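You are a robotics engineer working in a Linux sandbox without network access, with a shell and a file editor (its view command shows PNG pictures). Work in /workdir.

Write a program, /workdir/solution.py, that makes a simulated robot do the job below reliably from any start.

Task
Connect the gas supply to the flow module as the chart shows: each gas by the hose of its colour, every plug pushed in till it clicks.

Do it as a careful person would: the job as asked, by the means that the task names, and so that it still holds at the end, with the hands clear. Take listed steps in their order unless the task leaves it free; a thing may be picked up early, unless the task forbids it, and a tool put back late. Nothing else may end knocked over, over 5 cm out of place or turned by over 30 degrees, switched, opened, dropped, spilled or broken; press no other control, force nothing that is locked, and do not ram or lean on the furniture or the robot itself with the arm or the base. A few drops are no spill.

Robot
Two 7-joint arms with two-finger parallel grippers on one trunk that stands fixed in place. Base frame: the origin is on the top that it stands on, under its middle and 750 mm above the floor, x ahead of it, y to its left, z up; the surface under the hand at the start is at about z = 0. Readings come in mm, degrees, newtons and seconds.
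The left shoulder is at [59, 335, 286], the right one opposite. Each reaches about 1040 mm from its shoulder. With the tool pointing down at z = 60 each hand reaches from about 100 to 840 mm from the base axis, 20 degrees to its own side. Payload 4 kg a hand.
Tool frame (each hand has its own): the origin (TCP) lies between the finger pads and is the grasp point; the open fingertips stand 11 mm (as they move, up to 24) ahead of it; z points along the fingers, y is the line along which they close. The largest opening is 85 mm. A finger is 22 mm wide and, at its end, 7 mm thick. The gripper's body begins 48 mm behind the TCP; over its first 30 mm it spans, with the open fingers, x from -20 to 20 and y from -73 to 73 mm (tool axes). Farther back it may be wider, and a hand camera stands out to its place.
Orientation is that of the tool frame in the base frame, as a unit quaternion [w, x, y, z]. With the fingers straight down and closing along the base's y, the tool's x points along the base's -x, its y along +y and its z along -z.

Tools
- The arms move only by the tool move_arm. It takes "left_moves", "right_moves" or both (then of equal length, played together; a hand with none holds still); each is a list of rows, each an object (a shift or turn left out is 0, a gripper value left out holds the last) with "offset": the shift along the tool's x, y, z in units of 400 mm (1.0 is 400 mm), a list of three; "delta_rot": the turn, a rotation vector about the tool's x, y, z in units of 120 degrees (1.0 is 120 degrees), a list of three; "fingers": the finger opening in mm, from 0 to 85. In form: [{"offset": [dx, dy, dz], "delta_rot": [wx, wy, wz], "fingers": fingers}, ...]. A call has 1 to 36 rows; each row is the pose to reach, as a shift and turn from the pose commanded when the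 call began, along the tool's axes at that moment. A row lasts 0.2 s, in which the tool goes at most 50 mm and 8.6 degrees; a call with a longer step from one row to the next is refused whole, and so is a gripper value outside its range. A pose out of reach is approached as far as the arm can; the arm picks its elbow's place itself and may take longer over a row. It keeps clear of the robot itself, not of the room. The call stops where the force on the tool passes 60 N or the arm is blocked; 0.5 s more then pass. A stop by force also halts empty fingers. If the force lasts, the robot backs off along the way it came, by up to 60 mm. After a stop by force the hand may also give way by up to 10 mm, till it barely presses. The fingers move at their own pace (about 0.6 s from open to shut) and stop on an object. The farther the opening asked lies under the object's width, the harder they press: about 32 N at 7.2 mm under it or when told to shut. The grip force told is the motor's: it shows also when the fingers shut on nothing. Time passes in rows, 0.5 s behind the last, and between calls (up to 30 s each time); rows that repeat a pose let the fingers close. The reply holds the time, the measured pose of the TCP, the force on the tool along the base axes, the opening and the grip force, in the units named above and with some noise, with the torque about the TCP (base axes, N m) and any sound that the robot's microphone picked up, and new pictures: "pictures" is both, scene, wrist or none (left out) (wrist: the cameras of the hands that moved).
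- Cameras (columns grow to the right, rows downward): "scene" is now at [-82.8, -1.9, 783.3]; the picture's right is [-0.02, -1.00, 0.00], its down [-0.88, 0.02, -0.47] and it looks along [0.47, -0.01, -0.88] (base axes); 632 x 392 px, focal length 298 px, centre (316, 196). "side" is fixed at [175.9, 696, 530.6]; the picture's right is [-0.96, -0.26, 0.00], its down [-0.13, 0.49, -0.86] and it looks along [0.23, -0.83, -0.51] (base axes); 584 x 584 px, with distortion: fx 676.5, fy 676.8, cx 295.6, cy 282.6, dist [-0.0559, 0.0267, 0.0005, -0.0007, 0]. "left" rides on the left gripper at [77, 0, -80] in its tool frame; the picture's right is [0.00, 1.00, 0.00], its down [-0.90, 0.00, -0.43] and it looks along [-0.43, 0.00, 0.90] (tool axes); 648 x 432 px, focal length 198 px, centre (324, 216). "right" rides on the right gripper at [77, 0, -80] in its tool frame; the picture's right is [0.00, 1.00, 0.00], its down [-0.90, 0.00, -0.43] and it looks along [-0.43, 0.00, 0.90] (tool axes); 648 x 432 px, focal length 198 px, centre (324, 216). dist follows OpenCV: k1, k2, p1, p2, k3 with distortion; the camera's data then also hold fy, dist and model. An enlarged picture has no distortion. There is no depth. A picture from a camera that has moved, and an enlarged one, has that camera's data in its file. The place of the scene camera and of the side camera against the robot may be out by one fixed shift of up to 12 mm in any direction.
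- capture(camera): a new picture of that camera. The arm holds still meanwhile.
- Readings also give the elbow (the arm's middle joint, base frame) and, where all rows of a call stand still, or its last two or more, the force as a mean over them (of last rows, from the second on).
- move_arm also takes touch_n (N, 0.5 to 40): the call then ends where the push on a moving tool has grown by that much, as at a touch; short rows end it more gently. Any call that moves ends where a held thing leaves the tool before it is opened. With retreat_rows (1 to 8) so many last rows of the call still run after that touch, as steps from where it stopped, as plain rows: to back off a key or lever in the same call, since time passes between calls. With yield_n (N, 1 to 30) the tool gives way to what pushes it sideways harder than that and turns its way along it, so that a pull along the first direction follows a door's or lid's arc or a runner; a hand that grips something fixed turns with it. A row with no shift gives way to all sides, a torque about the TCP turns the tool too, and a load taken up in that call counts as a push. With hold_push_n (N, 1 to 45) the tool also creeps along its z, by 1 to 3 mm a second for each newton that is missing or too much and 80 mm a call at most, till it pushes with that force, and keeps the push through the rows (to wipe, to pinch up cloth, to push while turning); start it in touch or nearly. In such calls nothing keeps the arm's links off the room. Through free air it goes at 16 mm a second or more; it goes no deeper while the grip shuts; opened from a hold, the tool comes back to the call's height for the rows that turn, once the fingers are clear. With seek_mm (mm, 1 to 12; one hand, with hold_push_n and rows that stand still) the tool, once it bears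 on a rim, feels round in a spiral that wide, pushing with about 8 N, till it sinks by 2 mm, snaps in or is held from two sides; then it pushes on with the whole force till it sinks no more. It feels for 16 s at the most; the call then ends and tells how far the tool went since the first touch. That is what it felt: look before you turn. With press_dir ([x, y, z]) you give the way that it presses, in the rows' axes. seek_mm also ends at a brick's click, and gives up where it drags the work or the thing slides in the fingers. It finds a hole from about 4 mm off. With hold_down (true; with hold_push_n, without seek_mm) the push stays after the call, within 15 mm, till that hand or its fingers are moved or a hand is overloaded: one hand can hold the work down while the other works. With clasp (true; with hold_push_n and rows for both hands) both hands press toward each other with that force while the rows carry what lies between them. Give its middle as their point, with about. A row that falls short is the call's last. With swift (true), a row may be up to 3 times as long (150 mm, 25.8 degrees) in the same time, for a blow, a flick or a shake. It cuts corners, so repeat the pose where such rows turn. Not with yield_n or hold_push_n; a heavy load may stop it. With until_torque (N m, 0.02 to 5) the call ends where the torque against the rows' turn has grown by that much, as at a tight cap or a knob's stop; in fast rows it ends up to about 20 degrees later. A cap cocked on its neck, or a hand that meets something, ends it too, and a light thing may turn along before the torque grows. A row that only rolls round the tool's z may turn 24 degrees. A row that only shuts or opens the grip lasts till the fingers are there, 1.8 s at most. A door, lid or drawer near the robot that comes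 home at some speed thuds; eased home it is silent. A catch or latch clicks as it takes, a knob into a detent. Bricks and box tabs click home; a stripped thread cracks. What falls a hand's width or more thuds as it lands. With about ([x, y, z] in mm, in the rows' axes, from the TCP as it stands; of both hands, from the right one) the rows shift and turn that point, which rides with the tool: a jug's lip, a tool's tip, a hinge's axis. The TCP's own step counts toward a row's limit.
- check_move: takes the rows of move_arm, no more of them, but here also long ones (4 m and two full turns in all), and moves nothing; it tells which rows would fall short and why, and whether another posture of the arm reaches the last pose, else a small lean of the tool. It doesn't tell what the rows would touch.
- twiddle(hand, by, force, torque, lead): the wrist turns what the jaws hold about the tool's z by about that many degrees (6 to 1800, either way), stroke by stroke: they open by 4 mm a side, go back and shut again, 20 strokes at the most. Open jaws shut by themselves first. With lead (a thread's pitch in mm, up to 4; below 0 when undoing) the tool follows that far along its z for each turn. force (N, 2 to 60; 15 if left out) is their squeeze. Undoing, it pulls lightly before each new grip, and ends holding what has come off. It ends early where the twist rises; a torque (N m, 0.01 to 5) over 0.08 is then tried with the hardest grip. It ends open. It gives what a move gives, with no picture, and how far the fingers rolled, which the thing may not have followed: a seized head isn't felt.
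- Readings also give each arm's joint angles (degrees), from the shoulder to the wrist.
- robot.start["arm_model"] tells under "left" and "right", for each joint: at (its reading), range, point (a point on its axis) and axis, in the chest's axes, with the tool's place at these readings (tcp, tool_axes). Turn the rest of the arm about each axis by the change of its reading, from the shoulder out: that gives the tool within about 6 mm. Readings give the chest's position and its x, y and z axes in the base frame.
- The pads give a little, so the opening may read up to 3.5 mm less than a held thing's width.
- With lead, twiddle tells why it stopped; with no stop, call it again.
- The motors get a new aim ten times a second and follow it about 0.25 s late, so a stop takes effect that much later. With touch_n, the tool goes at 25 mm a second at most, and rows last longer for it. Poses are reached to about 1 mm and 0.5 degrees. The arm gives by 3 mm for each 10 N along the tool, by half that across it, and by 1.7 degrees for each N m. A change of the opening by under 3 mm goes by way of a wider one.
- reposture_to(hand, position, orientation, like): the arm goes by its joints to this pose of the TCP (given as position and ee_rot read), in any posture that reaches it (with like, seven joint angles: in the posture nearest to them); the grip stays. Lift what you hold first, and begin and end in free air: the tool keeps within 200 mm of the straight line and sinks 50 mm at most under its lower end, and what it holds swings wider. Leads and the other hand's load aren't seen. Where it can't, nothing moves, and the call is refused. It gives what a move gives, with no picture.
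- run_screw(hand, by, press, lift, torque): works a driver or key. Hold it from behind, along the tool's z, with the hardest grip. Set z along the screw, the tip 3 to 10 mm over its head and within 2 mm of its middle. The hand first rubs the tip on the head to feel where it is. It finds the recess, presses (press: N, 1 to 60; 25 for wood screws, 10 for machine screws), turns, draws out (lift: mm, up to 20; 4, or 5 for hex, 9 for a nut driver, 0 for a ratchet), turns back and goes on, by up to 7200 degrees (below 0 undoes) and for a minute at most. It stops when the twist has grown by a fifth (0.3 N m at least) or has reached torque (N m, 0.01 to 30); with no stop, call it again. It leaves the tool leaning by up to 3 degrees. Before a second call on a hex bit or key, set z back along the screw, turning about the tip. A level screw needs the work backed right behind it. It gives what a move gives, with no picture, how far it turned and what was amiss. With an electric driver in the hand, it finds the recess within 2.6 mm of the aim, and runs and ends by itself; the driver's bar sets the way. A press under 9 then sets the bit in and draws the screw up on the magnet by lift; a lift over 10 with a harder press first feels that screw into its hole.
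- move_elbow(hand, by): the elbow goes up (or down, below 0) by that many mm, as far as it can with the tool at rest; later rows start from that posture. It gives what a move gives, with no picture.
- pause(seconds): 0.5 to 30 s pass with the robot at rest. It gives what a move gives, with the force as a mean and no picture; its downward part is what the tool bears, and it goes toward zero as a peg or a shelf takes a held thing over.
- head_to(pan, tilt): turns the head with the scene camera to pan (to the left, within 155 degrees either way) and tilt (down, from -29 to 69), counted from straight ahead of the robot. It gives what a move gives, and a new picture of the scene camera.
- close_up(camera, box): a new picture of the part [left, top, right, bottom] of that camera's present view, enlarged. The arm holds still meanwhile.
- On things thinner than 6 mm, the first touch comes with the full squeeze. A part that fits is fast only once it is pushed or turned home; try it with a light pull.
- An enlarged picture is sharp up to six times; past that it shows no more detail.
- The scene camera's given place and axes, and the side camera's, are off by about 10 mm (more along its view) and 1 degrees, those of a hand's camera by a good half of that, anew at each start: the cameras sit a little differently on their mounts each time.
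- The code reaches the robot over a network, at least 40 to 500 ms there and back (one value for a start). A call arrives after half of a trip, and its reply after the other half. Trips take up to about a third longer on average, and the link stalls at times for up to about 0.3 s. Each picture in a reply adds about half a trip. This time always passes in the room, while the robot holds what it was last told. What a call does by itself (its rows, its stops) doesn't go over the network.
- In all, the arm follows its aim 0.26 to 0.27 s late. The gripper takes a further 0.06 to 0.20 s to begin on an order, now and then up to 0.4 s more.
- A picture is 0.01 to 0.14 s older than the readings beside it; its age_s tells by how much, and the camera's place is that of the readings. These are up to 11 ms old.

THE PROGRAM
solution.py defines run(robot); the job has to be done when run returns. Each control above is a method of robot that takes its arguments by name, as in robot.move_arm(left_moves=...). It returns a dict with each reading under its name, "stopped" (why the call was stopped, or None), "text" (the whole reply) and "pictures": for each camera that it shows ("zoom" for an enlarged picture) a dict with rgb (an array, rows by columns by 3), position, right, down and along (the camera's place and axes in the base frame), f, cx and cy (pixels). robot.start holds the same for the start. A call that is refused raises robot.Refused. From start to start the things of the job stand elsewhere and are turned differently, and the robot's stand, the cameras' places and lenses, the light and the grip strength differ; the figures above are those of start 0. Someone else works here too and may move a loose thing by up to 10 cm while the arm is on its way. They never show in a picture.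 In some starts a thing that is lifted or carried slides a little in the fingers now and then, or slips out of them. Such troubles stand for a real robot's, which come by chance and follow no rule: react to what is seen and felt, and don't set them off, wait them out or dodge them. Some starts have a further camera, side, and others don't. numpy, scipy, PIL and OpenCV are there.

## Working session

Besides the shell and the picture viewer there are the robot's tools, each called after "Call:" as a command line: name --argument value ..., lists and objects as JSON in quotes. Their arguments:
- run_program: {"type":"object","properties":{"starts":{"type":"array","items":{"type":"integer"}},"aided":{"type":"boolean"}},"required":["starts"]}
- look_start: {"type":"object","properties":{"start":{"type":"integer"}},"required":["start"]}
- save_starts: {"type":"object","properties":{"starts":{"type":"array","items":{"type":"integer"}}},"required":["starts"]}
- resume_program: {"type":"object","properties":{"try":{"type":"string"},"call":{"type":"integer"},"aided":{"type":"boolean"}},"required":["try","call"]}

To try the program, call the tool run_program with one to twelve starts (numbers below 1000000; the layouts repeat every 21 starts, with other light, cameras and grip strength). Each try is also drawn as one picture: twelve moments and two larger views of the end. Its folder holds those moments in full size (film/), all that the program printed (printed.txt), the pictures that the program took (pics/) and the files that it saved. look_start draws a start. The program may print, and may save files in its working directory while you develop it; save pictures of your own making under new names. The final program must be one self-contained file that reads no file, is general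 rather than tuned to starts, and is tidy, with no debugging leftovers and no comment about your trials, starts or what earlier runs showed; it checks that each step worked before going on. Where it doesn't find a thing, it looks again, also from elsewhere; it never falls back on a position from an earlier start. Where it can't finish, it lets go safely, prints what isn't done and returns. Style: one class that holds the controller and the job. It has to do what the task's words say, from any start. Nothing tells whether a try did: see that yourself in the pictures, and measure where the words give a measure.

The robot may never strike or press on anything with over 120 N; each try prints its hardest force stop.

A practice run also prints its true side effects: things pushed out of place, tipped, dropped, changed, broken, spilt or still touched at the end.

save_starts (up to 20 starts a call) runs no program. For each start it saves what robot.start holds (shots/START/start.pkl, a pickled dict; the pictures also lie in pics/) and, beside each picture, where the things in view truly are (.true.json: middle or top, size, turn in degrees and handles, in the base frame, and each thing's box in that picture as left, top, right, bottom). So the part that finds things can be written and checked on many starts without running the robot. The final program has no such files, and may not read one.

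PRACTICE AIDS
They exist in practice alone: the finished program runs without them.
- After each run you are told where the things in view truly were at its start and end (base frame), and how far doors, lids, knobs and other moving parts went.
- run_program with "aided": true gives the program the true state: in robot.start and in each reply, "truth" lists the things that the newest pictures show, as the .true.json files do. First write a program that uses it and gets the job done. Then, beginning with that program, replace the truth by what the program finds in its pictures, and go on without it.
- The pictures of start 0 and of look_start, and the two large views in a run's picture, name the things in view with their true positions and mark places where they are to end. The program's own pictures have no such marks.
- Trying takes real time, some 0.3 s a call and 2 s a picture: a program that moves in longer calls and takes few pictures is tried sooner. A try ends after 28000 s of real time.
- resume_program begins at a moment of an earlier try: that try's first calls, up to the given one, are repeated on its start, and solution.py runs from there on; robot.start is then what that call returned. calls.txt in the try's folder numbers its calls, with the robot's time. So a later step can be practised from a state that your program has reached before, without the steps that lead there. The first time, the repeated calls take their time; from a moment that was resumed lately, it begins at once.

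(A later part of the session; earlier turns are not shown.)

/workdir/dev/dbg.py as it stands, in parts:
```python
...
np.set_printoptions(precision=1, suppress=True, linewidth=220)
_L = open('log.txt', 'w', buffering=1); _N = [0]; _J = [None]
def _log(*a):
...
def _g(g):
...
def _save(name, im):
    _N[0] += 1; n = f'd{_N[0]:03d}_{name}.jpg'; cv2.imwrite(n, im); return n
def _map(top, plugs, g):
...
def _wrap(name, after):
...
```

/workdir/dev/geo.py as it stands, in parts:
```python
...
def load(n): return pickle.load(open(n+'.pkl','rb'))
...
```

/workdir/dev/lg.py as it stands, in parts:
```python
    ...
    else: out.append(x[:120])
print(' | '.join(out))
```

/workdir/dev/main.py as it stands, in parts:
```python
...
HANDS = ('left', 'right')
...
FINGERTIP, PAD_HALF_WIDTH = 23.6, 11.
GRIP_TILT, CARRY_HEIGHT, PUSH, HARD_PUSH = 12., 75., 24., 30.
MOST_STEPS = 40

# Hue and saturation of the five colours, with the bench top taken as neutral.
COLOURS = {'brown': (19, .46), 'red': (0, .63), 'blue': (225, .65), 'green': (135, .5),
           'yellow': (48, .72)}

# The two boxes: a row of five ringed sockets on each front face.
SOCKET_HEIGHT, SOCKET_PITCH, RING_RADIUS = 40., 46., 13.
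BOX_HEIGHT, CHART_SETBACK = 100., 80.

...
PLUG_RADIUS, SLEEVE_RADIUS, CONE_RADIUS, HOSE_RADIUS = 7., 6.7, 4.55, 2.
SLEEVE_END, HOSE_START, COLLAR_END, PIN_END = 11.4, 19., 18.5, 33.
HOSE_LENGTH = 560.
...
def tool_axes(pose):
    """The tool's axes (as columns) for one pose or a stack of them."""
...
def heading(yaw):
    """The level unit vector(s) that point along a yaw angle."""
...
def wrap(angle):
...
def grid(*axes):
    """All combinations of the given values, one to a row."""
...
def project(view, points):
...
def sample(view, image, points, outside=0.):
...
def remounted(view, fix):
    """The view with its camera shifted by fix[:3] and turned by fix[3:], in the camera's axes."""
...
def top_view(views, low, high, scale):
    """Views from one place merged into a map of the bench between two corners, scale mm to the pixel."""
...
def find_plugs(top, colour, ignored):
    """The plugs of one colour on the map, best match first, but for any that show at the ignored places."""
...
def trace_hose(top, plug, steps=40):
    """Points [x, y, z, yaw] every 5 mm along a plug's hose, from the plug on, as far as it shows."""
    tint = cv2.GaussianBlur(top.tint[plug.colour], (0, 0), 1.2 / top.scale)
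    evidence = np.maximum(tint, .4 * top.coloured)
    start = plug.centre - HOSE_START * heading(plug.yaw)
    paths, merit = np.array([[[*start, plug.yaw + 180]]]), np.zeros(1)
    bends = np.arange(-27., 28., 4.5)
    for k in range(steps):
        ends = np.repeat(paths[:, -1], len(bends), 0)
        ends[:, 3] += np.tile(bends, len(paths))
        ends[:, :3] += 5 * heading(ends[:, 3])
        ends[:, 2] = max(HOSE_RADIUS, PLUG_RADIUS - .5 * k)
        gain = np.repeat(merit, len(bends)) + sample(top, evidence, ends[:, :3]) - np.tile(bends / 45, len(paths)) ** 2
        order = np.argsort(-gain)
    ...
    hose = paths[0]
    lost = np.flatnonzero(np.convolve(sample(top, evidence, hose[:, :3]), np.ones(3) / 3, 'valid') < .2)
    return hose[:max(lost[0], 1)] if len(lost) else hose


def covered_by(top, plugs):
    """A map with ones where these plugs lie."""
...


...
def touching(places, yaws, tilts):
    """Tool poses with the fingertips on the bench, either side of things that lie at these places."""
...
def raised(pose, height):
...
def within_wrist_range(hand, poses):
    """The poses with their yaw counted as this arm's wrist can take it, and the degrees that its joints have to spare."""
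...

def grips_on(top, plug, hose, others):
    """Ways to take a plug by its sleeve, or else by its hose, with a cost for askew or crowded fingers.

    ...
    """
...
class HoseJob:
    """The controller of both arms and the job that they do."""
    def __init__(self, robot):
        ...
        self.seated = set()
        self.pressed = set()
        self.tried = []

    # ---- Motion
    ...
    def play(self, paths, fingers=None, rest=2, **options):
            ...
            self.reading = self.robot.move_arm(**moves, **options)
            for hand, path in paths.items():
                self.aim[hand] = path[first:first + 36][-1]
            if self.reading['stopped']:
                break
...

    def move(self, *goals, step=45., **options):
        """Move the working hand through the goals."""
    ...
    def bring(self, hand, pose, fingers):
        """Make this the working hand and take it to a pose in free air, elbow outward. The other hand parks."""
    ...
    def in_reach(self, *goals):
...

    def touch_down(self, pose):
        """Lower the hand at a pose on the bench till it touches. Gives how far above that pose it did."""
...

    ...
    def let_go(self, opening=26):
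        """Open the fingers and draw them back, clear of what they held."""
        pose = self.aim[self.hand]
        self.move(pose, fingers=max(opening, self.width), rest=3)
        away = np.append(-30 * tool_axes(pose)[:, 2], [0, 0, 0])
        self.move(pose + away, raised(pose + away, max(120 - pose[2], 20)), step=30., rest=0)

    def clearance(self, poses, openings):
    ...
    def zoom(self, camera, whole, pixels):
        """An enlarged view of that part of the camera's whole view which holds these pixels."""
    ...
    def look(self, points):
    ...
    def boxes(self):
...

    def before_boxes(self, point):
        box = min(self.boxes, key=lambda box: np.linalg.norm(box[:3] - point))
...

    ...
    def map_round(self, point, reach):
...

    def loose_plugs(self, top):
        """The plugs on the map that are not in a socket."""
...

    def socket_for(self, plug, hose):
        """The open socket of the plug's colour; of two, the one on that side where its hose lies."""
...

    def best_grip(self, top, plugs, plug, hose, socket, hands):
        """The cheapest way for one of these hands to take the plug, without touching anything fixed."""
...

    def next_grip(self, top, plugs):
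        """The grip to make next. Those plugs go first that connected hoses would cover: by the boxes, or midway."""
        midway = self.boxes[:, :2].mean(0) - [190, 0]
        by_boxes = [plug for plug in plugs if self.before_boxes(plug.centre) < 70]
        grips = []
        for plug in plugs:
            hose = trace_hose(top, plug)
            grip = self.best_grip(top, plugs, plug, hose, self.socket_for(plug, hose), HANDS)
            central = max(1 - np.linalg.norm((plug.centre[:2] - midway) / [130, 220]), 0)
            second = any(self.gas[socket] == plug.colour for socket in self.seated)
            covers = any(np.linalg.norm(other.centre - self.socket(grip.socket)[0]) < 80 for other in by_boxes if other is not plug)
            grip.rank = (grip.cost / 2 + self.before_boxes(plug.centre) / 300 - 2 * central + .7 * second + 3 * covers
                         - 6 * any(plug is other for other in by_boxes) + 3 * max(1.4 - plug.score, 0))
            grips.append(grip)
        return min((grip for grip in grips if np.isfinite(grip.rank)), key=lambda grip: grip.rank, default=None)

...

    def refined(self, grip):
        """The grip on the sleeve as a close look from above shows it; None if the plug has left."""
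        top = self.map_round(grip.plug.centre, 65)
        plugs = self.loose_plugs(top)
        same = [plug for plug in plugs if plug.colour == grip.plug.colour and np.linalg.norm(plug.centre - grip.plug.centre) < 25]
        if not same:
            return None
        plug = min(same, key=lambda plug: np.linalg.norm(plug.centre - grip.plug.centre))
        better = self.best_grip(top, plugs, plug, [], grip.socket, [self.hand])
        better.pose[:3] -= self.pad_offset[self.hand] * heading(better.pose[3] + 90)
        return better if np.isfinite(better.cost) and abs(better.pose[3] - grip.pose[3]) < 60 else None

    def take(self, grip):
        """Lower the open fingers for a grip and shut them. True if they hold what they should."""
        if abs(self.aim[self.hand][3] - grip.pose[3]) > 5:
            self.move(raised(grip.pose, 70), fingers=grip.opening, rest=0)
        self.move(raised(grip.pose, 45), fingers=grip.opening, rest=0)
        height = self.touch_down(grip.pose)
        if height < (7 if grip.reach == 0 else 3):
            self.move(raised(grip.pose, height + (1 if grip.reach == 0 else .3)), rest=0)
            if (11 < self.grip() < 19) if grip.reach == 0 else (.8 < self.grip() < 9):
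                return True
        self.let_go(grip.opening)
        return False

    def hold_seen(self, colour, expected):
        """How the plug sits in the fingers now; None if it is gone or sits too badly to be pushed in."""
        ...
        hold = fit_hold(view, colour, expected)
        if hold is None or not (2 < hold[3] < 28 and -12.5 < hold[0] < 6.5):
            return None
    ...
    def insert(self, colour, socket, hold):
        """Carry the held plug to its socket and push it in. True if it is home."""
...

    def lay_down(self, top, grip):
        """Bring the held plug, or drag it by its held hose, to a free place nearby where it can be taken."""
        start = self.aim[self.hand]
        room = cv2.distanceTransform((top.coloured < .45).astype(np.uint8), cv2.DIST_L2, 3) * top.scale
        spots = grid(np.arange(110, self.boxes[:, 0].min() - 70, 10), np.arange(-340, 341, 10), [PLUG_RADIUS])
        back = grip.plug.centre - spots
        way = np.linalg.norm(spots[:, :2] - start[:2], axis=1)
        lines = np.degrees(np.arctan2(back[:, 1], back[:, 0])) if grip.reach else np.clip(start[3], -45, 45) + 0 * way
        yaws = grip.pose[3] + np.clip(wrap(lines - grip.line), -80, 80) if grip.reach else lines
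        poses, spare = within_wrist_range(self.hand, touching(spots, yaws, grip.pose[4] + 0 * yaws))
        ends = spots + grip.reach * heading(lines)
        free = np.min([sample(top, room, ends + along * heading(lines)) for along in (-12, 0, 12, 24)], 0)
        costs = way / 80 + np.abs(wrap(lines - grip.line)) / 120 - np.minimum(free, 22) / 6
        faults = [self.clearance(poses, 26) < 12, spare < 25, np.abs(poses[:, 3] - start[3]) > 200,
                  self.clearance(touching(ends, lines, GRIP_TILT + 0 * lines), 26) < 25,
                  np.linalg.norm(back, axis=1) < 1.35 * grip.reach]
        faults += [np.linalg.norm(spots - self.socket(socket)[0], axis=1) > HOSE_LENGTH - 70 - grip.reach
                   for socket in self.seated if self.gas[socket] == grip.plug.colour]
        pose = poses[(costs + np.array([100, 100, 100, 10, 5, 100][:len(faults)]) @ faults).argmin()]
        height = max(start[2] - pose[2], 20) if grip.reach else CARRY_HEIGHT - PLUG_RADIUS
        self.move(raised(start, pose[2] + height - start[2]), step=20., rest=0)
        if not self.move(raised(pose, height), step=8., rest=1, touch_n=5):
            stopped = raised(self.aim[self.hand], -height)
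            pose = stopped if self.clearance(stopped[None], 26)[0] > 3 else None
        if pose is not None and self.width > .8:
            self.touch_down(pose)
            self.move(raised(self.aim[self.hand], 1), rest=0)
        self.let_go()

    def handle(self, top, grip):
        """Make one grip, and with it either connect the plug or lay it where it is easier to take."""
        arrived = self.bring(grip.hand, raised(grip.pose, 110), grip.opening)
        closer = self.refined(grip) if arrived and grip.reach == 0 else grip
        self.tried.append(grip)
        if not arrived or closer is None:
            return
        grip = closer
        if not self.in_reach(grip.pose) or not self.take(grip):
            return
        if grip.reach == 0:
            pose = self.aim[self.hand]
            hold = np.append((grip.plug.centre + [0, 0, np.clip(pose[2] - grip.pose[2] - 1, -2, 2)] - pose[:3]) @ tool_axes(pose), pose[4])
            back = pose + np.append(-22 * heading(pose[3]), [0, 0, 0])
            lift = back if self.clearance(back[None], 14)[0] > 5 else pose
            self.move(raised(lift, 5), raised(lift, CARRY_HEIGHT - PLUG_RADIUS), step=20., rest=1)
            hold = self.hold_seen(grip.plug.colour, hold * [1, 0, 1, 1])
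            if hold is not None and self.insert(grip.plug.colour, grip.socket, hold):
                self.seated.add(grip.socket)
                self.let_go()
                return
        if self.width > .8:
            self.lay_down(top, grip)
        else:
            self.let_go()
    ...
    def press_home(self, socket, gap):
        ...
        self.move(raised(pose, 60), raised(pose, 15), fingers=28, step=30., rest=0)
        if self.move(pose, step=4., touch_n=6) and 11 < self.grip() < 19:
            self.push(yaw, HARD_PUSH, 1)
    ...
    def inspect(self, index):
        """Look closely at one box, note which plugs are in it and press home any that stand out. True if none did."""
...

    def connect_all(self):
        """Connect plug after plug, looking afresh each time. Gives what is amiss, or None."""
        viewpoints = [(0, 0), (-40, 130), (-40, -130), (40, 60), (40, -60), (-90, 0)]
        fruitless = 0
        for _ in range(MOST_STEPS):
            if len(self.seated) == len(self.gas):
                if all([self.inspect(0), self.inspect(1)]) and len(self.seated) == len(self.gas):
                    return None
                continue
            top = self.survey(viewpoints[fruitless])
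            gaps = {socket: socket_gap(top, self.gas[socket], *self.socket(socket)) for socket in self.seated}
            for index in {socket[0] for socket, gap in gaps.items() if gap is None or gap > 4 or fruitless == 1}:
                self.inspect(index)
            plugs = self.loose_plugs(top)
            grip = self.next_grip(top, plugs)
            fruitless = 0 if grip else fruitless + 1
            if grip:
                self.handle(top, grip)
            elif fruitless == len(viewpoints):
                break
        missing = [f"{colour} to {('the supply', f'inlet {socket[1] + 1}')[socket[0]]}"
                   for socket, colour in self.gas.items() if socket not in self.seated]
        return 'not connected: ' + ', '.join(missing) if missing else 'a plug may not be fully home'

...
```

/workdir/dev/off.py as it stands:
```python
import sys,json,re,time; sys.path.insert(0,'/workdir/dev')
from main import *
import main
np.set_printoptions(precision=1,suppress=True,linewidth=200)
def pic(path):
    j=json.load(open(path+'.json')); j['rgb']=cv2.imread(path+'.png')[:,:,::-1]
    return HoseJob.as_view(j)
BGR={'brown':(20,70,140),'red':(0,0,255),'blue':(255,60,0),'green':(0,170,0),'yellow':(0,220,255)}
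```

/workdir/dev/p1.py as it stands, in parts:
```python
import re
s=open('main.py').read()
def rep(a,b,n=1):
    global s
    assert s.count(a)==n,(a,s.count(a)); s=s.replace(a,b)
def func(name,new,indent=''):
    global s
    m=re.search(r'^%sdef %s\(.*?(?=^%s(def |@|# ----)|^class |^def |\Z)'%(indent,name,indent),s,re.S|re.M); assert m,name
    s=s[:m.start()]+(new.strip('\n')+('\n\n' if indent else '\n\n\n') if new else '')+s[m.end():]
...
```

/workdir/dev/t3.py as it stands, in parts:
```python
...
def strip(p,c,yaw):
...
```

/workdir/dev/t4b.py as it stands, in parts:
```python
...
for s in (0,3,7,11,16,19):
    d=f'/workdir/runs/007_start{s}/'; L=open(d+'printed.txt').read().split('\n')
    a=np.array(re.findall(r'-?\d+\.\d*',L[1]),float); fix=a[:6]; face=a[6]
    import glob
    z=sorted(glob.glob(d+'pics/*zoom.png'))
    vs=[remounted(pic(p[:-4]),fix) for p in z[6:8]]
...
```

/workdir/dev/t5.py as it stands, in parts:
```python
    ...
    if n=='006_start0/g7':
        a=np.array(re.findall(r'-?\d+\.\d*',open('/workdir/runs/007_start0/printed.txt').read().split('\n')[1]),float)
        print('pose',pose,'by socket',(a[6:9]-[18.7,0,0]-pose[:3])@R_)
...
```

View /tmp/a.png

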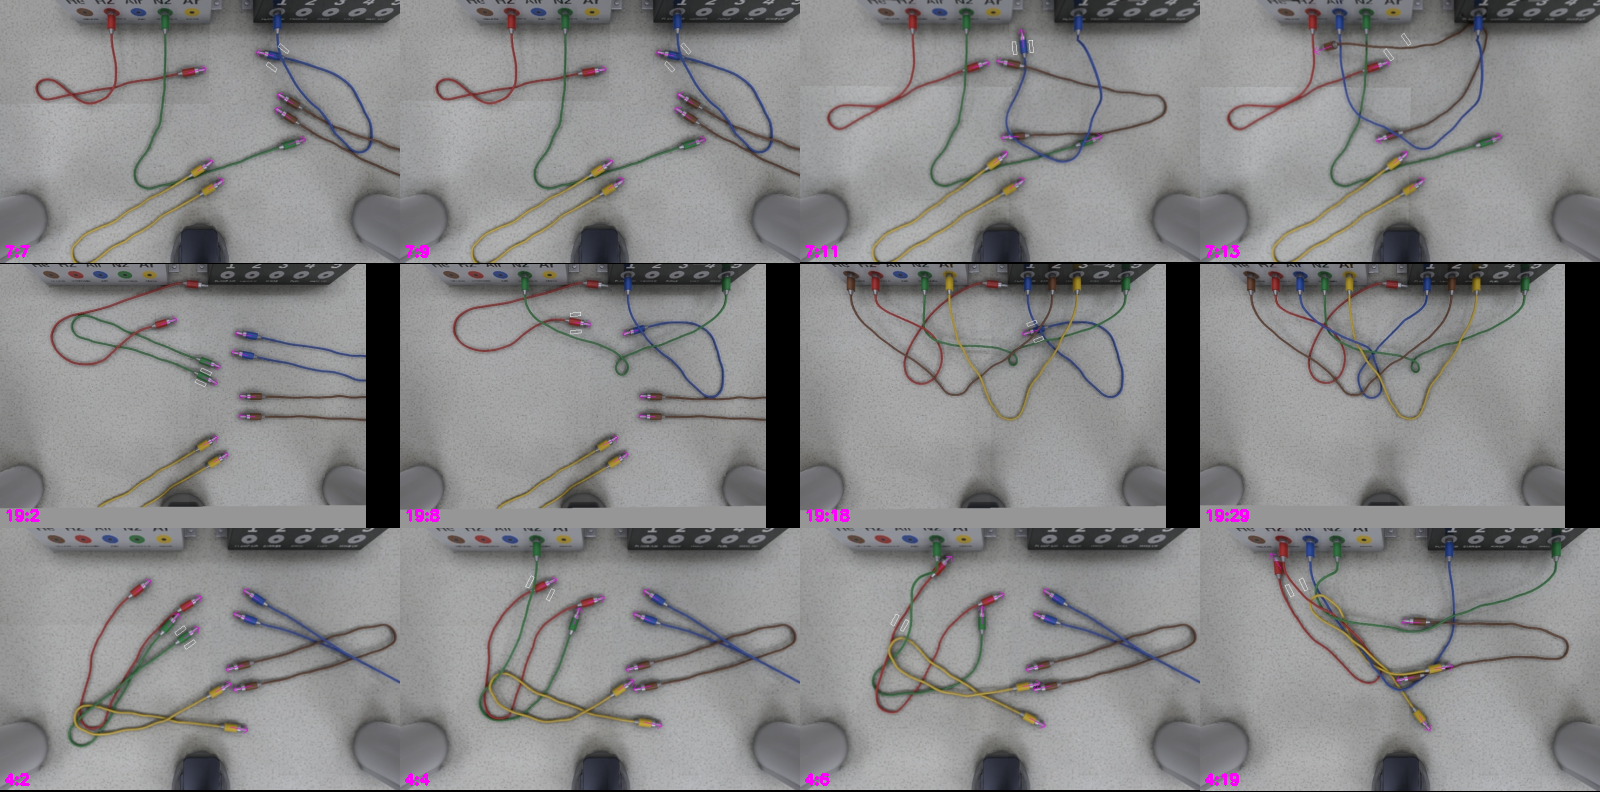

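```bash
cd /workdir/dev; cp main.py main_v3.py; cat > pat.py <<'EOF'
import re
class P:
    def __init__(s,f='main.py'): s.f=f; s.s=open(f).read()
    def rep(s,a,b,n=1):
        assert s.s.count(a)==n,(a,s.s.count(a)); s.s=s.s.replace(a,b)
    def func(s,name,new,indent=''):
        m=re.search(r'^%sdef %s\(.*?(?=^%s(def |@|# ----)|^class |^def |\Z)'%(indent,name,indent),s.s,re.S|re.M); assert m,name
        s.s=s.s[:m.start()]+(new.strip('\n')+('\n\n' if indent else '\n\n\n') if new else '')+s.s[m.end():]
    def meth(s,name,new): s.func(name,new,'    ')
    def save(s): open(s.f,'w').write(s.s)
EOF
cat > p2.py <<'EOF'
from pat import P
p=P(); rep,func,meth=p.rep,p.func,p.meth
rep("HARD_PUSH = 12., 75.","HARD_PUSH = 8., 75.")
rep("BOX_HEIGHT, CHART_SETBACK = 100., 80.","BOX_HEIGHT, BOX_HALF_WIDTH, CHART_SETBACK = 100., 135., 80.")
rep("MOST_STEPS = 40\n","""MOST_STEPS = 40

# Places to survey the bench from: distance before the boxes, y, tilt, and how far back the map goes.
VIEWPOINTS = ((160, 0, -5, -20), (200, 130, -20, -130), (200, -130, -20, -130), (120, 60, -5, 0), (120, -60, -5, 0),
              (250, 0, -20, -130))
""")
rep("        ends[:, 2] = max(HOSE_RADIUS, PLUG_RADIUS - .5 * k)","        ends[:, 2] = max(HOSE_RADIUS, start[2] * (1 - k / 18))")
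rep("""    lost = np.flatnonzero(np.convolve(sample(top, evidence, hose[:, :3]), np.ones(3) / 3, 'valid') < .2)
    return hose[:max(lost[0], 1)] if len(lost) else hose
""","""    lost = [k for image, span in ((evidence, 3), (tint, 8))
            for k in np.flatnonzero(np.convolve(sample(top, image, hose[:, :3]), np.ones(span) / span, 'valid') < .2)]
    return hose[:max(min(lost, default=len(hose)), 1)]


def stand_in(colour, centre, yaw):
    \"\"\"A plug that is supposed at a place, and not seen there.\"\"\"
    return SimpleNamespace(colour=colour, centre=centre, yaw=yaw, score=0.)


def far_end(top, plugs):
    \"\"\"A stand-in for the plug at the far end of the longest hose that leads off from any of these; None if none does.\"\"\"
    hose = max((trace_hose(top, plug, int(HOSE_LENGTH / 5)) for plug in plugs), key=len)
    return stand_in(plugs[0].colour, hose[-1, :3] + HOSE_START * heading(hose[-1, 3]), hose[-1, 3]) if len(hose) > 8 else None
""")
func('covered_by','''
def covered_by(top, plugs, hose=()):
    """A map with ones where these plugs and this traced hose lie."""
    lines = [(plug.centre + np.outer(ends, heading(plug.yaw)), radius) for plug in plugs
             for ends, radius in (((-6, COLLAR_END - 5), PLUG_RADIUS), ((2 - HOSE_START, PIN_END - 3), 3.5))]
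    covered = np.zeros_like(top.coloured)
    for points, radius in lines + [(hose[k:k + 2, :3], HOSE_RADIUS) for k in range(len(hose) - 1)]:
        cv2.line(covered, *project(top, points).astype(int).tolist(), 1, int(2 * radius / top.scale))
    return covered
''')
func('grips_on','''
def grips_on(plug, hose):
    """Ways to take a plug by its sleeve, or else by its hose, each with a cost for its awkwardness.

    A grip's reach is the length from the fingers to the sleeve's middle: 0 for a grip on the sleeve.
    Its run is how far along the plug the open fingers come down, to plough from there to the sleeve.
    """
    shift, skew, tilt, gape, run = grid([0, -3.5, -7], np.arange(-50, 51, 10), [GRIP_TILT, 18], [20, 25],
                                        [0, 18, 30, 42, -18, -30, -42]).T
    cost = ((skew / 28) ** 2 - shift / 12 + (tilt - GRIP_TILT) / 16 + (25 - gape) / 20
            + (run != 0) * (.4 + np.abs(run) / 90 + np.abs(skew) / 40) + (run < 0) * tilt / 30)
    ways = [np.column_stack([plug.centre + np.outer(shift, heading(plug.yaw)), plug.yaw + skew, tilt, gape + .48 * np.abs(skew),
                             0 * run, run, plug.yaw + 0 * run, cost + (0 if plug.score else np.inf)])]
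    skew, flip, tilt, gape = grid(np.arange(-60, 61, 15), [0, 180], [0, 8, 16], [13, 20]).T
    for k in range(3, len(hose), 2):
        reach, line = HOSE_START + 5 * k + 0 * skew, hose[k, 3] + 180 + 0 * skew
        cost = 3 + reach / 50 + (skew / 40) ** 2 + tilt / 16 + (20 - gape) / 14
        ways.append(np.column_stack([np.tile(hose[k, :3], (len(skew), 1)), line + skew + flip, tilt, gape + .5 * np.abs(skew),
                                     reach, 0 * skew, line, cost]))
    ways = np.concatenate(ways)
    places, (yaws, tilts, openings, reaches, runs, lines, costs) = ways[:, :3], ways[:, 3:].T
    return SimpleNamespace(places=places, poses=touching(places, yaws, tilts), openings=openings, reaches=reaches,
                           runs=runs[:, None] * heading(lines), lines=lines, costs=costs)


def crowding(top, grips, plug, hose, others):
    """For each grip, a cost for what lies under and between the fingers where they come down, and in their way."""
    own, bodies = covered_by(top, [plug], hose), covered_by(top, others)
    apart = 1 - cv2.dilate(own, np.ones((int(4 / top.scale) + 1,) * 2))
    clutter = np.maximum.reduce([top.coloured - top.tint[plug.colour], top.coloured * apart, bodies])
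    along, share, out = np.concatenate([grid(np.linspace(-12, 12, 9), [side / 2], side * np.array([0, 2.5, 5, 7.5]))
                                        for side in (-1, 1)] + [grid(np.linspace(-12, 12, 9), np.linspace(-.42, .42, 8), [0])]).T
    under = np.abs(share) == .5
    footprints = (grips.places[:, None] + along[:, None] * heading(grips.poses[:, None, 3])
                  + (share * grips.openings[:, None] + out)[..., None] * heading(grips.poses[:, None, 3] + 90))
    maps = np.dstack([own, clutter, bodies])
    first, midway, last = (np.moveaxis(sample(top, maps, footprints + part * grips.runs[:, None]), 2, 0) for part in (1, .5, 0))
    landing = 2 * first[1][:, under].max(1) + 4 * first[1][:, under].mean(1) + 12 * first[1][:, ~under].mean(1) + 5 * first[2].max(1)
    on_own = np.maximum.reduce([first[0], midway[0], last[0]])[:, under].max(1)
    return (landing + 2 * on_own) * np.where(grips.reaches > 0, 2, 1) + 2 * last[1].mean(1) + last[2].max(1)


def shifted(poses, shifts):
    return poses + np.concatenate([shifts, 0 * shifts], -1)
''')
rep("""        self.pressed = set()
""","""        self.pressed = set()
        self.heard_pop = False
""")
rep("""            for hand, path in paths.items():
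                self.aim[hand] = path[first:first + 36][-1]
""","""            self.heard_pop |= 'pop' in str(self.reading.get('heard'))
            for hand, path in paths.items():
                self.aim[hand] = path[first:first + 36][-1]
""")
meth('touch_down','''
    def ease(self, *goals, force=5):
        """Move slowly through the goals, but stop at a touch. True if there was none."""
        return self.move(*goals, step=5., rest=1, touch_n=force)
''')
rep("""        away = np.append(-30 * tool_axes(pose)[:, 2], [0, 0, 0])
        self.move(pose + away, raised(pose + away, max(120 - pose[2], 20)), step=30., rest=0)
""","""        away = shifted(pose, -30 * tool_axes(pose)[:, 2])
        self.move(away, raised(away, max(120 - pose[2], 20)), step=30., rest=0)
""")
rep("self.move(pose, fingers=max(opening, self.width), rest=3)","self.move(pose, fingers=max(opening, self.width), rest=1)")
meth('before_boxes','''
    def from_boxes(self, point):
        """How far a point on the bench lies before the boxes, or beside them."""
        return min(max((box[:3] - point) @ heading(box[3]), abs((box[:3] - point) @ heading(box[3] + 90)) - BOX_HALF_WIDTH)
                   for box in self.boxes)
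''')
meth('survey','''
    def survey(self, distance, y, tilt, rear):
        """A map of the whole bench before the boxes, as seen from high above."""
        face = self.boxes[:, 0].mean()
        self.bring(self.hand, np.array([face - distance, y, 375, 0, tilt, 0.]), 85)
        xs = (rear, (face + rear) / 2, face + 40)
        views = [self.look(grid(xs[k:k + 2], [-15 * side, 490 * side], [0])) for k in (0, 1) for side in (1, -1)]
        return top_view(views, (xs[0], -520), (xs[2], 520), 1.)
''')
meth('loose_plugs','''
    def seated_plugs(self, colour):
        sockets = [self.socket(socket) for socket in self.seated if self.gas[socket] == colour]
        return [stand_in(colour, place - COLLAR_END * heading(yaw), yaw) for place, yaw in sockets]

    def loose_plugs(self, top):
        """The plugs on the map that are not in a socket."""
        plugs = []
        for colour in COLOURS:
            homes = [plug.centre for plug in self.seated_plugs(colour)]
            plugs += [plug for plug in find_plugs(top, colour, homes) if self.from_boxes(plug.centre) > 3][:2 - len(homes)]
        return plugs

    def hidden_plugs(self, top, plugs):
        """Stand-ins for the plugs that don't show, found by following their hoses."""
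        ends = []
        for colour in COLOURS:
            known = self.seated_plugs(colour) + [plug for plug in plugs if plug.colour == colour]
            if len(known) == 1:
                ends.append(far_end(top, known))
            elif not known:
                hose = cv2.GaussianBlur(top.tint[colour], (0, 0), 1.5) * (top.points[..., 0] < self.boxes[:, 0].min() - 10)
                seed = top.points.reshape(-1, 3)[hose.argmax()]
                ends.append(far_end(top, [stand_in(colour, seed + HOSE_START * heading(yaw), yaw) for yaw in range(0, 360, 45)]))
        return [end for end in ends if end]
''')
meth('socket_for','''
    def socket_for(self, plug, hose, others):
        """The open socket for a plug, and a cost for the other plugs that its hose would then hang over."""
        choices = []
        for socket in {socket for socket, colour in self.gas.items() if colour == plug.colour} - self.seated:
            place = self.socket(socket)[0]
            covers = sum(max(3 - np.linalg.norm((other.centre - place)[:2] / [55, 25]), 0) for other in others)
            choices.append((covers + np.linalg.norm(place - hose[-1, :3]) / 200, socket, covers))
        return min(choices)[1:]
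''')
meth('best_grip','''
    def best_grip(self, top, plug, hose, others, socket, hands):
        """The cheapest way for one of these hands to take the plug, without touching anything fixed."""
        grips = grips_on(plug, hose)
        on_sleeve, landings = grips.reaches == 0, grips.places + grips.runs
        clearance = np.minimum(*(self.clearance(poses, grips.openings) for poses in (grips.poses, shifted(grips.poses, grips.runs))))
        grips.costs += crowding(top, grips, plug, hose, others) + np.clip(12 - clearance, 0, None) / 12
        place, yaw = self.socket(socket)
        choices = []
        for hand in hands:
            poses, spare = within_wrist_range(hand, grips.poses)
            spare_at_socket = within_wrist_range(hand, np.array([[*(place - 60 * heading(yaw)), yaw, GRIP_TILT, 0]]))[1]
            costs = (grips.costs + np.clip(60 - spare, 0, None) / 30 + on_sleeve * np.clip(40 - spare_at_socket, 0, 30) / 40
                     + np.abs(poses[:, 3] - self.aim[self.hand][3]) / 300 + .2 * (hand != self.hand))
            for earlier in self.tried:
                if np.linalg.norm(earlier.plug.centre - plug.centre) < 15:
                    alike = np.linalg.norm(landings - earlier.place - earlier.run, axis=1) < 14
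                    costs += .7 * (on_sleeve == (earlier.reach == 0)) + alike * (.8 + .4 * (hand == earlier.hand))
            costs[(clearance < 3) | (spare < 15)] = np.inf
            k = costs.argmin()
            choices.append(SimpleNamespace(plug=plug, socket=socket, hand=hand, place=grips.places[k], pose=poses[k],
                                           opening=grips.openings[k], reach=grips.reaches[k], run=grips.runs[k],
                                           line=grips.lines[k], cost=costs[k]))
        return min(choices, key=lambda grip: grip.cost)
''')
meth('next_grip','''
    def next_grip(self, top, plugs):
        """The grip to make next. Plugs close to the boxes go first, before hoses cover them; then begun hoses."""
        grips = []
        for plug in plugs:
            hose, others = trace_hose(top, plug), [other for other in plugs if other is not plug]
            socket, covers = self.socket_for(plug, hose, others)
            grip = self.best_grip(top, plug, hose, others, socket, HANDS)
            distance = self.from_boxes(plug.centre)
            begun = bool(self.seated_plugs(plug.colour)) + any(last.plug.colour == plug.colour for last in self.tried[-1:])
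            grip.rank = (grip.cost / 2 + distance / 120 - 4 * (distance < 70) - .8 * begun + covers * (grip.reach == 0)
                         + 2 * max(1.4 - plug.score, 0))
            grips.append(grip)
        return min((grip for grip in grips if np.isfinite(grip.rank)), key=lambda grip: grip.rank, default=None)
''')
meth('refined','''
    def refined(self, grip):
        """The grip as a close look from above shows it; None if the plug or the hose has left."""
        top, colour = self.map_round(grip.place, 75), grip.plug.colour
        if grip.reach:
            offsets = np.arange(-14, 14.5, .5)
            shifts = np.outer(offsets, heading(grip.pose[3] + 90))
            tint = sample(top, top.tint[colour], grip.place + shifts[:, None] + np.outer(np.arange(-9, 10), heading(grip.line)))
            match = ndimage.gaussian_filter1d(tint.mean(1), 3) - np.abs(offsets) / 80
            grip.pose = shifted(grip.pose, shifts[match.argmax()])
            return grip if match.max() > .2 and self.clearance(grip.pose[None], grip.opening)[0] > 1 else None
        plugs = sorted(self.loose_plugs(top), key=lambda plug: np.linalg.norm(plug.centre - grip.place) + 100 * (plug.colour != colour))
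        if not plugs or plugs[0].colour != colour or np.linalg.norm(plugs[0].centre - grip.place) > 35:
            return None
        grip = self.best_grip(top, plugs[0], trace_hose(top, plugs[0], 9), plugs[1:], grip.socket, [self.hand])
        return grip if np.isfinite(grip.cost) else None
''')
meth('take','''
    def take(self, grip):
        """Lower the open fingers, run them in and shut them. True if they hold what they should."""
        pose = shifted(grip.pose, -self.pad_offset[self.hand] * heading(grip.pose[3] + 90))
        landing = shifted(pose, grip.run)
        self.move(raised(landing, 70), raised(landing, 28), fingers=grip.opening, rest=1)
        if not self.ease(raised(landing, 1), raised(pose, 1)) and grip.run.any():
            self.ease(raised(pose, self.aim[self.hand][2] - pose[2] + .5), raised(pose, 1), force=7)
        if self.aim[self.hand][2] - pose[2] < (3.2 if grip.reach else 7.5):
            if (.8 < self.grip() < 9) if grip.reach else (11 < self.grip() < 19):
                return True
        self.let_go(grip.opening)
        return False
''')
rep("(2 < hold[3] < 28 and","(hold[0] + 1 < hold[3] < 28 and")
meth('lay_down','''
    def lay_down(self, top, grip):
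        """Bring the held plug, or drag it by its held hose, to a free place nearby where it can be taken."""
        start = self.aim[self.hand]
        room = cv2.distanceTransform((top.coloured < .45).astype(np.uint8), cv2.DIST_L2, 3) * top.scale
        options = grid(np.arange(110, self.boxes[:, 0].min() - 70, 14), np.arange(-340, 341, 14), [PLUG_RADIUS],
                       [0] if grip.reach else np.arange(-90, 91, 45))
        spots, back = options[:, :3], grip.plug.centre - options[:, :3]
        lines = np.degrees(np.arctan2(back[:, 1], back[:, 0])) if grip.reach else options[:, 3]
        yaws = grip.pose[3] + np.clip(wrap(lines - grip.line), -80, 80) if grip.reach else lines
        poses, spare = within_wrist_range(self.hand, touching(spots, yaws, grip.pose[4] + 0 * yaws))
        ends = spots + grip.reach * heading(lines)
        free = np.minimum([sample(top, room, ends + along * heading(lines)) for along in (-12, 0, 12, 24, 40, 55)], 22)
        costs = (np.linalg.norm(spots[:, :2] - start[:2], axis=1) / 80 + np.abs(wrap(lines - grip.line)) / 120
                 - free[:4].min(0) / 6 - free.min(0) / 20)
        costs += 100 * ((self.clearance(poses, 26) < 12) | (spare < 25) | (np.abs(poses[:, 3] - start[3]) > 200))
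        costs += 5 * (np.linalg.norm(back, axis=1) < 1.35 * grip.reach)
        for ahead, weight in ((0, 10), (45, 2)):
            costs += weight * (self.clearance(touching(ends + ahead * heading(lines), lines, GRIP_TILT + 0 * lines), 26) < 25)
        for other in self.seated_plugs(grip.plug.colour):
            costs += 100 * (np.linalg.norm(spots - other.centre, axis=1) > HOSE_LENGTH - 90 - grip.reach)
        pose = poses[costs.argmin()]
        height = max(start[2] - pose[2], 20) if grip.reach else CARRY_HEIGHT - PLUG_RADIUS
        self.move(raised(start, pose[2] + height - start[2]), step=20., rest=0)
        if not self.ease(raised(pose, height)):
            pose = raised(self.aim[self.hand], -height)
        if self.width > .8 and self.clearance(pose[None], 26)[0] > 3:
            self.move(raised(pose, 20), step=20., rest=0)
            self.ease(raised(pose, 1.5))
        self.let_go()
''')
meth('handle','''
    def handle(self, top, grip):
        """Make one grip, and with it either connect the plug or lay it where it is easier to take."""
        closer = self.refined(grip) if self.bring(grip.hand, raised(grip.pose, 110), grip.opening) else None
        self.tried.append(closer or grip)
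        if closer is None or not self.in_reach(closer.pose) or not self.take(closer):
            return
        grip, pose = closer, self.aim[self.hand]
        if grip.reach == 0:
            back = shifted(pose, -32 * heading(pose[3]))
            lift = back if self.clearance(back[None], 14)[0] > 5 else pose
            self.move(raised(lift, 4), raised(lift, CARRY_HEIGHT - PLUG_RADIUS), step=20., rest=1)
            expected = np.append((grip.plug.centre - pose[:3]) @ tool_axes(pose) * [1, 0, 1], pose[4])
            hold = self.hold_seen(grip.plug.colour, expected) if pose[2] - grip.pose[2] < 3.2 else None
            if hold is not None and self.insert(grip.plug.colour, grip.socket, hold):
                self.seated.add(grip.socket)
                self.tried.pop()
                self.let_go()
                return
        if self.width > .8:
            self.lay_down(top, grip)
        else:
            self.let_go()
''')
rep("if self.move(pose, step=4., touch_n=6) and","if self.ease(pose) and")
meth('connect_all','''
    def connect_all(self):
        """Connect plug after plug, looking afresh each time. Gives what is amiss, or None."""
        fruitless = 0
        for _ in range(MOST_STEPS):
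            if len(self.seated) == len(self.gas) or self.heard_pop or fruitless == 2:
                self.heard_pop = False
                if all([self.inspect(0), self.inspect(1)]) and len(self.seated) == len(self.gas):
                    return None
            if len(self.seated) == len(self.gas):
                continue
            top = self.survey(*VIEWPOINTS[fruitless])
            plugs = self.loose_plugs(top)
            grip = self.next_grip(top, plugs + (self.hidden_plugs(top, plugs) if fruitless > 1 else []))
            fruitless = 0 if grip else fruitless + 1
            if grip:
                self.handle(top, grip)
            elif fruitless == len(VIEWPOINTS):
                break
        missing = [f"{colour} to {('the supply', f'inlet {socket[1] + 1}')[socket[0]]}"
                   for socket, colour in self.gas.items() if socket not in self.seated]
        return 'not connected: ' + ', '.join(missing) if missing else 'a plug may not be fully home'
''')
p.save()
d=P('dbg.py')
d.rep("""open {g.opening:.0f} cost {g.cost:.2f}\"""","""open {g.opening:.0f} cost {g.cost:.2f} run {g.run @ heading(g.line):.0f}\"""")
d.rep("""        for s in (1, -1):
            c = grid([-11, 11], [s * g.opening / 2, s * (g.opening / 2 + 7)], [23.6])[[0, 1, 3, 2]] @ tool_axes(g.pose).T + g.pose[:3]
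""","""        for s in (1, -1):
            c = grid([-11, 11], [s * g.opening / 2, s * (g.opening / 2 + 7)], [23.6])[[0, 1, 3, 2]] @ tool_axes(g.pose).T + g.pose[:3] + g.run
""")
d.rep("""_wrap('touch_down', lambda s, r, p: _log(' touch', round(r, 1)))
_wrap('take', lambda s, r, g: _log(' take', r, s.width))
""","""_wrap('ease', lambda s, r, *g, **k: r or _log(' ease', (s.aim[s.hand] - g[-1])[:3]))
_wrap('grip', lambda s, r: _log(' grip', r))
_wrap('take', lambda s, r, g: _log(' take', r))
""")
import re
d.s=re.sub(r"_wrap\('survey'.*\n","""_wrap('survey', lambda s, r, *a: _pk.dump((np.clip(r.image * 100, 0, 255).astype(np.uint8), r.eye, r.points[0, 0], s.boxes, s.seated, s.gas, s.hand), open(f'top{_N[0] + 1:03d}.pkl', 'wb')))\n""",d.s)
d.save()
l=P('lg.py')
l.rep("""cost (\\S+) d(\\d+)',x)""","""cost (\\S+) run \\S+ d(\\d+)',x)""")
l.rep("""re.search(r'cost (\\S+)',x)[1]))""","""'r{} o{} c{} u{}'.format(*re.search(r'reach (\\S+).*open (\\S+) cost (\\S+) run (\\S+)',x).groups())))
    elif x.startswith('grip'):
        if not (13<float(x.split()[1])<14.5): out.append(x)""")
l.s=l.s.replace("print(' | '.join(out))","print(re.sub(r' \\| h\\[[^]]*\\] \\| push T \\| INS True',' OK',' | '.join(out)).replace('r-0','r0').replace('u-0','u0').replace(' | \\n','\\n'))")
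l.save()
EOF
python p2.py && cat > t7.py <<'EOF'
from off import *
import pickle,glob
exec(open('dbg.py').read().replace("open('log.txt', 'w', buffering=1)","sys.stdout").replace("f'd{_N[0]:03d}","f'/tmp/d{_N[0]:03d}"))
for s in (0,3,7,11,16,19):
    class R: start=pickle.load(open(f'/workdir/shots/{s}/start.pkl','rb'))
    j=HoseJob(R); j.hand='left'
    d=f'/workdir/runs/007_start{s}/'; a=np.array(re.findall(r'-?\d+\.\d*',open(d+'printed.txt').read().split('\n')[1]),float)
    j.boxes_seen_by={h:a[6:14].reshape(2,4) for h in HANDS}
    for k,c in enumerate(COLOURS): j.gas[0,k]=j.gas[1,(1,3,0,4,2)[k]]=c
    vs=[remounted(pic(p[:-4]),a[:6]) for p in sorted(glob.glob(d+'pics/*zoom.png'))[6:8]]
    t=time.time(); top=top_view(vs,(-20,-520),(a[6]+40,520),1.); plugs=j.loose_plugs(top); t1=time.time(); g=j.next_grip(top,plugs); print(round(t1-t,1),round(time.time()-t1,1))
    if s in (0,):
      for p in plugs:
        h=trace_hose(top,p); o=[q for q in plugs if q is not p]; print('     ',_g(j.best_grip(top,p,h,o,j.socket_for(p,h,o)[0],HANDS)))
      t=time.time(); print([(e.colour,e.centre) for e in j.hidden_plugs(top,plugs[::2])],[(e.colour,e.centre) for e in j.hidden_plugs(top,[])],time.time()-t)
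    j.hand=g.hand; j.aim[g.hand]=g.pose; j.move=lambda *a,**k: True; j.ease=lambda *a,**k: print('  ease',a) or True; j.let_go=lambda:0
    t=time.time(); j.lay_down(top,g); print(round(time.time()-t,1))
EOF
python t7.py | cut -c1-400 | grep -v LAID
```

```text
[0] NEXT seated 0 loose 10 green at [410.6 -26.9] yaw -104 sc 1.66 -> (1, 4) left reach 114 pose [361.7  59.   23.6 -17.4   0.    0. ] open 28 cost 5.81 run 0 /tmp/d001_map.jpg
0.6 2.9
      brown at [ 367.6 -207.5] yaw 82 sc 1.64 -> (1, 1) left reach 0 pose [ 363.8 -212.3   25.8   51.6   18.     0. ] open 34 cost 4.42 run 30
      brown at [ 325.6 -206.5] yaw 84 sc 1.62 -> (1, 1) left reach 0 pose [ 325.  -212.5   24.9   84.     8.     0. ] open 20 cost 0.84 run 0
      red at [378.4 113.1] yaw -93 sc 1.67 -> (0, 1) right reach 0 pose [374.  117.3  25.8 -43.   18.    0. ] open 44 cost 5.53 run 0
      red at [338.6 115.5] yaw -91 sc 1.65 -> (0, 1) right reach 0 pose [338.7 118.   24.9 -91.2   8.    0. ] open 20 cost 0.81 run 0
      blue at [315.  -89.5] yaw 108 sc 1.66 -> (1, 0) left reach 0 pose [315.8 -91.9  24.9 108.    8.    0. ] open 25 cost 0.36 run 0
      blue at [ 276.4 -103.1] yaw 100 sc 1.66 -> (1, 0) left reach 0 pose [ 276.8 -105.6   24.9   99.6    8.     0. ] open 25 cost 0.33 run 0
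      green at [374.6 -13.5] yaw -107 sc 1.67 -> (1, 4) left reach 74 pose [369.1  53.8  23.6 -18.3   0.    0. ] open 35 cost 5.21 run 0
      green at [410.6 -26.9] yaw -104 sc 1.66 -> (1, 4) left reach 114 pose [361.7  59.   23.6 -17.4   0.    0. ] open 28 cost 5.81 run 0
      yellow at [192.4 -42.5] yaw -109 sc 1.66 -> (0, 4) right reach 0 pose [ 193.3  -40.1   24.9 -109.2    8.     0. ] open 25 cost 0.56 run 0
      yellow at [154.6 -29.7] yaw -109 sc 1.65 -> (0, 4) right reach 0 pose [ 155.5  -27.3   24.9 -109.2    8.     0. ] open 25 cost 0.56 run 0
[('brown', array([ 328.2, -205.3,    2. ])), ('red', array([340.6, 115.2,   2. ])), ('blue', array([ 277.5, -101.3,    2. ])), ('green', array([420.1, -25.3,   2. ])), ('yellow', array([154.2, -31.2,   2. ]))] [('brown', array([ 326.7, -227. ,    2. ])), ('red', array([341. , 127.8,   2. ])), ('blue', array([ 320.9, -103.8,    2. ])), ('green', array([391.2,   5.1,   2. ])), ('yellow', array([199.
  ease (array([222. , 122. ,  43.6, -23.3,   0. ,   0. ]),)
  ease (array([222. , 122. ,  25.1, -23.3,   0. ,   0. ]),)
0.1
[0] NEXT seated 0 loose 10 green at [416.3 -60.1] yaw -66 sc 1.57 -> (0, 3) left reach 0 pose [412.  -55.7  25.8 -46.   18.    0. ] open 35 cost 1.29 run 0 /tmp/d002_map.jpg
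0.6 3.1
  ease (array([357.7, -55.7,  93.8, -45. ,  18. ,   0. ]),)
  ease (array([357.7, -55.7,  27.3, -45. ,  18. ,   0. ]),)
0.4
[0] NEXT seated 0 loose 10 red at [372.   25.9] yaw -81 sc 1.62 -> (0, 1) left reach 0 pose [368.1  30.7  25.8 -51.   18.    0. ] open 39 cost 2.62 run 0 /tmp/d003_map.jpg
0.5 2.8
  ease (array([292. ,  30.1,  93.8, -90. ,  18. ,   0. ]),)
  ease (array([292. ,  30.1,  27.3, -90. ,  18. ,   0. ]),)
0.3
[0] NEXT seated 0 loose 10 red at [383.4 104.5] yaw -65 sc 1.63 -> (0, 1) left reach 0 pose [378.4 108.   25.8 -34.8  18.    0. ] open 34 cost 2.51 run 0 /tmp/d004_map.jpg
0.6 2.7
  ease (array([301.7,  56.3,  93.8, -45. ,  18. ,   0. ]),)
  ease (array([301.7,  56.3,  27.3, -45. ,  18. ,   0. ]),)
0.3
[0] NEXT seated 0 loose 10 red at [386.   81.1] yaw -72 sc 1.64 -> (0, 1) left reach 0 pose [380.8  84.3  25.8 -32.   18.    0. ] open 44 cost 3.16 run 0 /tmp/d005_map.jpg
0.7 2.9
  ease (array([313.9,  38. ,  93.8,   0. ,  18. ,   0. ]),)
  ease (array([313.9,  38. ,  27.3,   0. ,  18. ,   0. ]),)
0.3
[0] NEXT seated 0 loose 10 red at [425.6   7.5] yaw -107 sc 1.68 -> (0, 1) right reach 124 pose [412.  124.3  23.6 -27.3   0.    0. ] open 35 cost 6.33 run 0 /tmp/d006_map.jpg
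0.7 2.8
  ease (array([250. , 332. ,  43.6, -31.6,   0. ,   0. ]),)
  ease (array([250. , 332. ,  25.1, -31.6,   0. ,   0. ]),)
0.1
```

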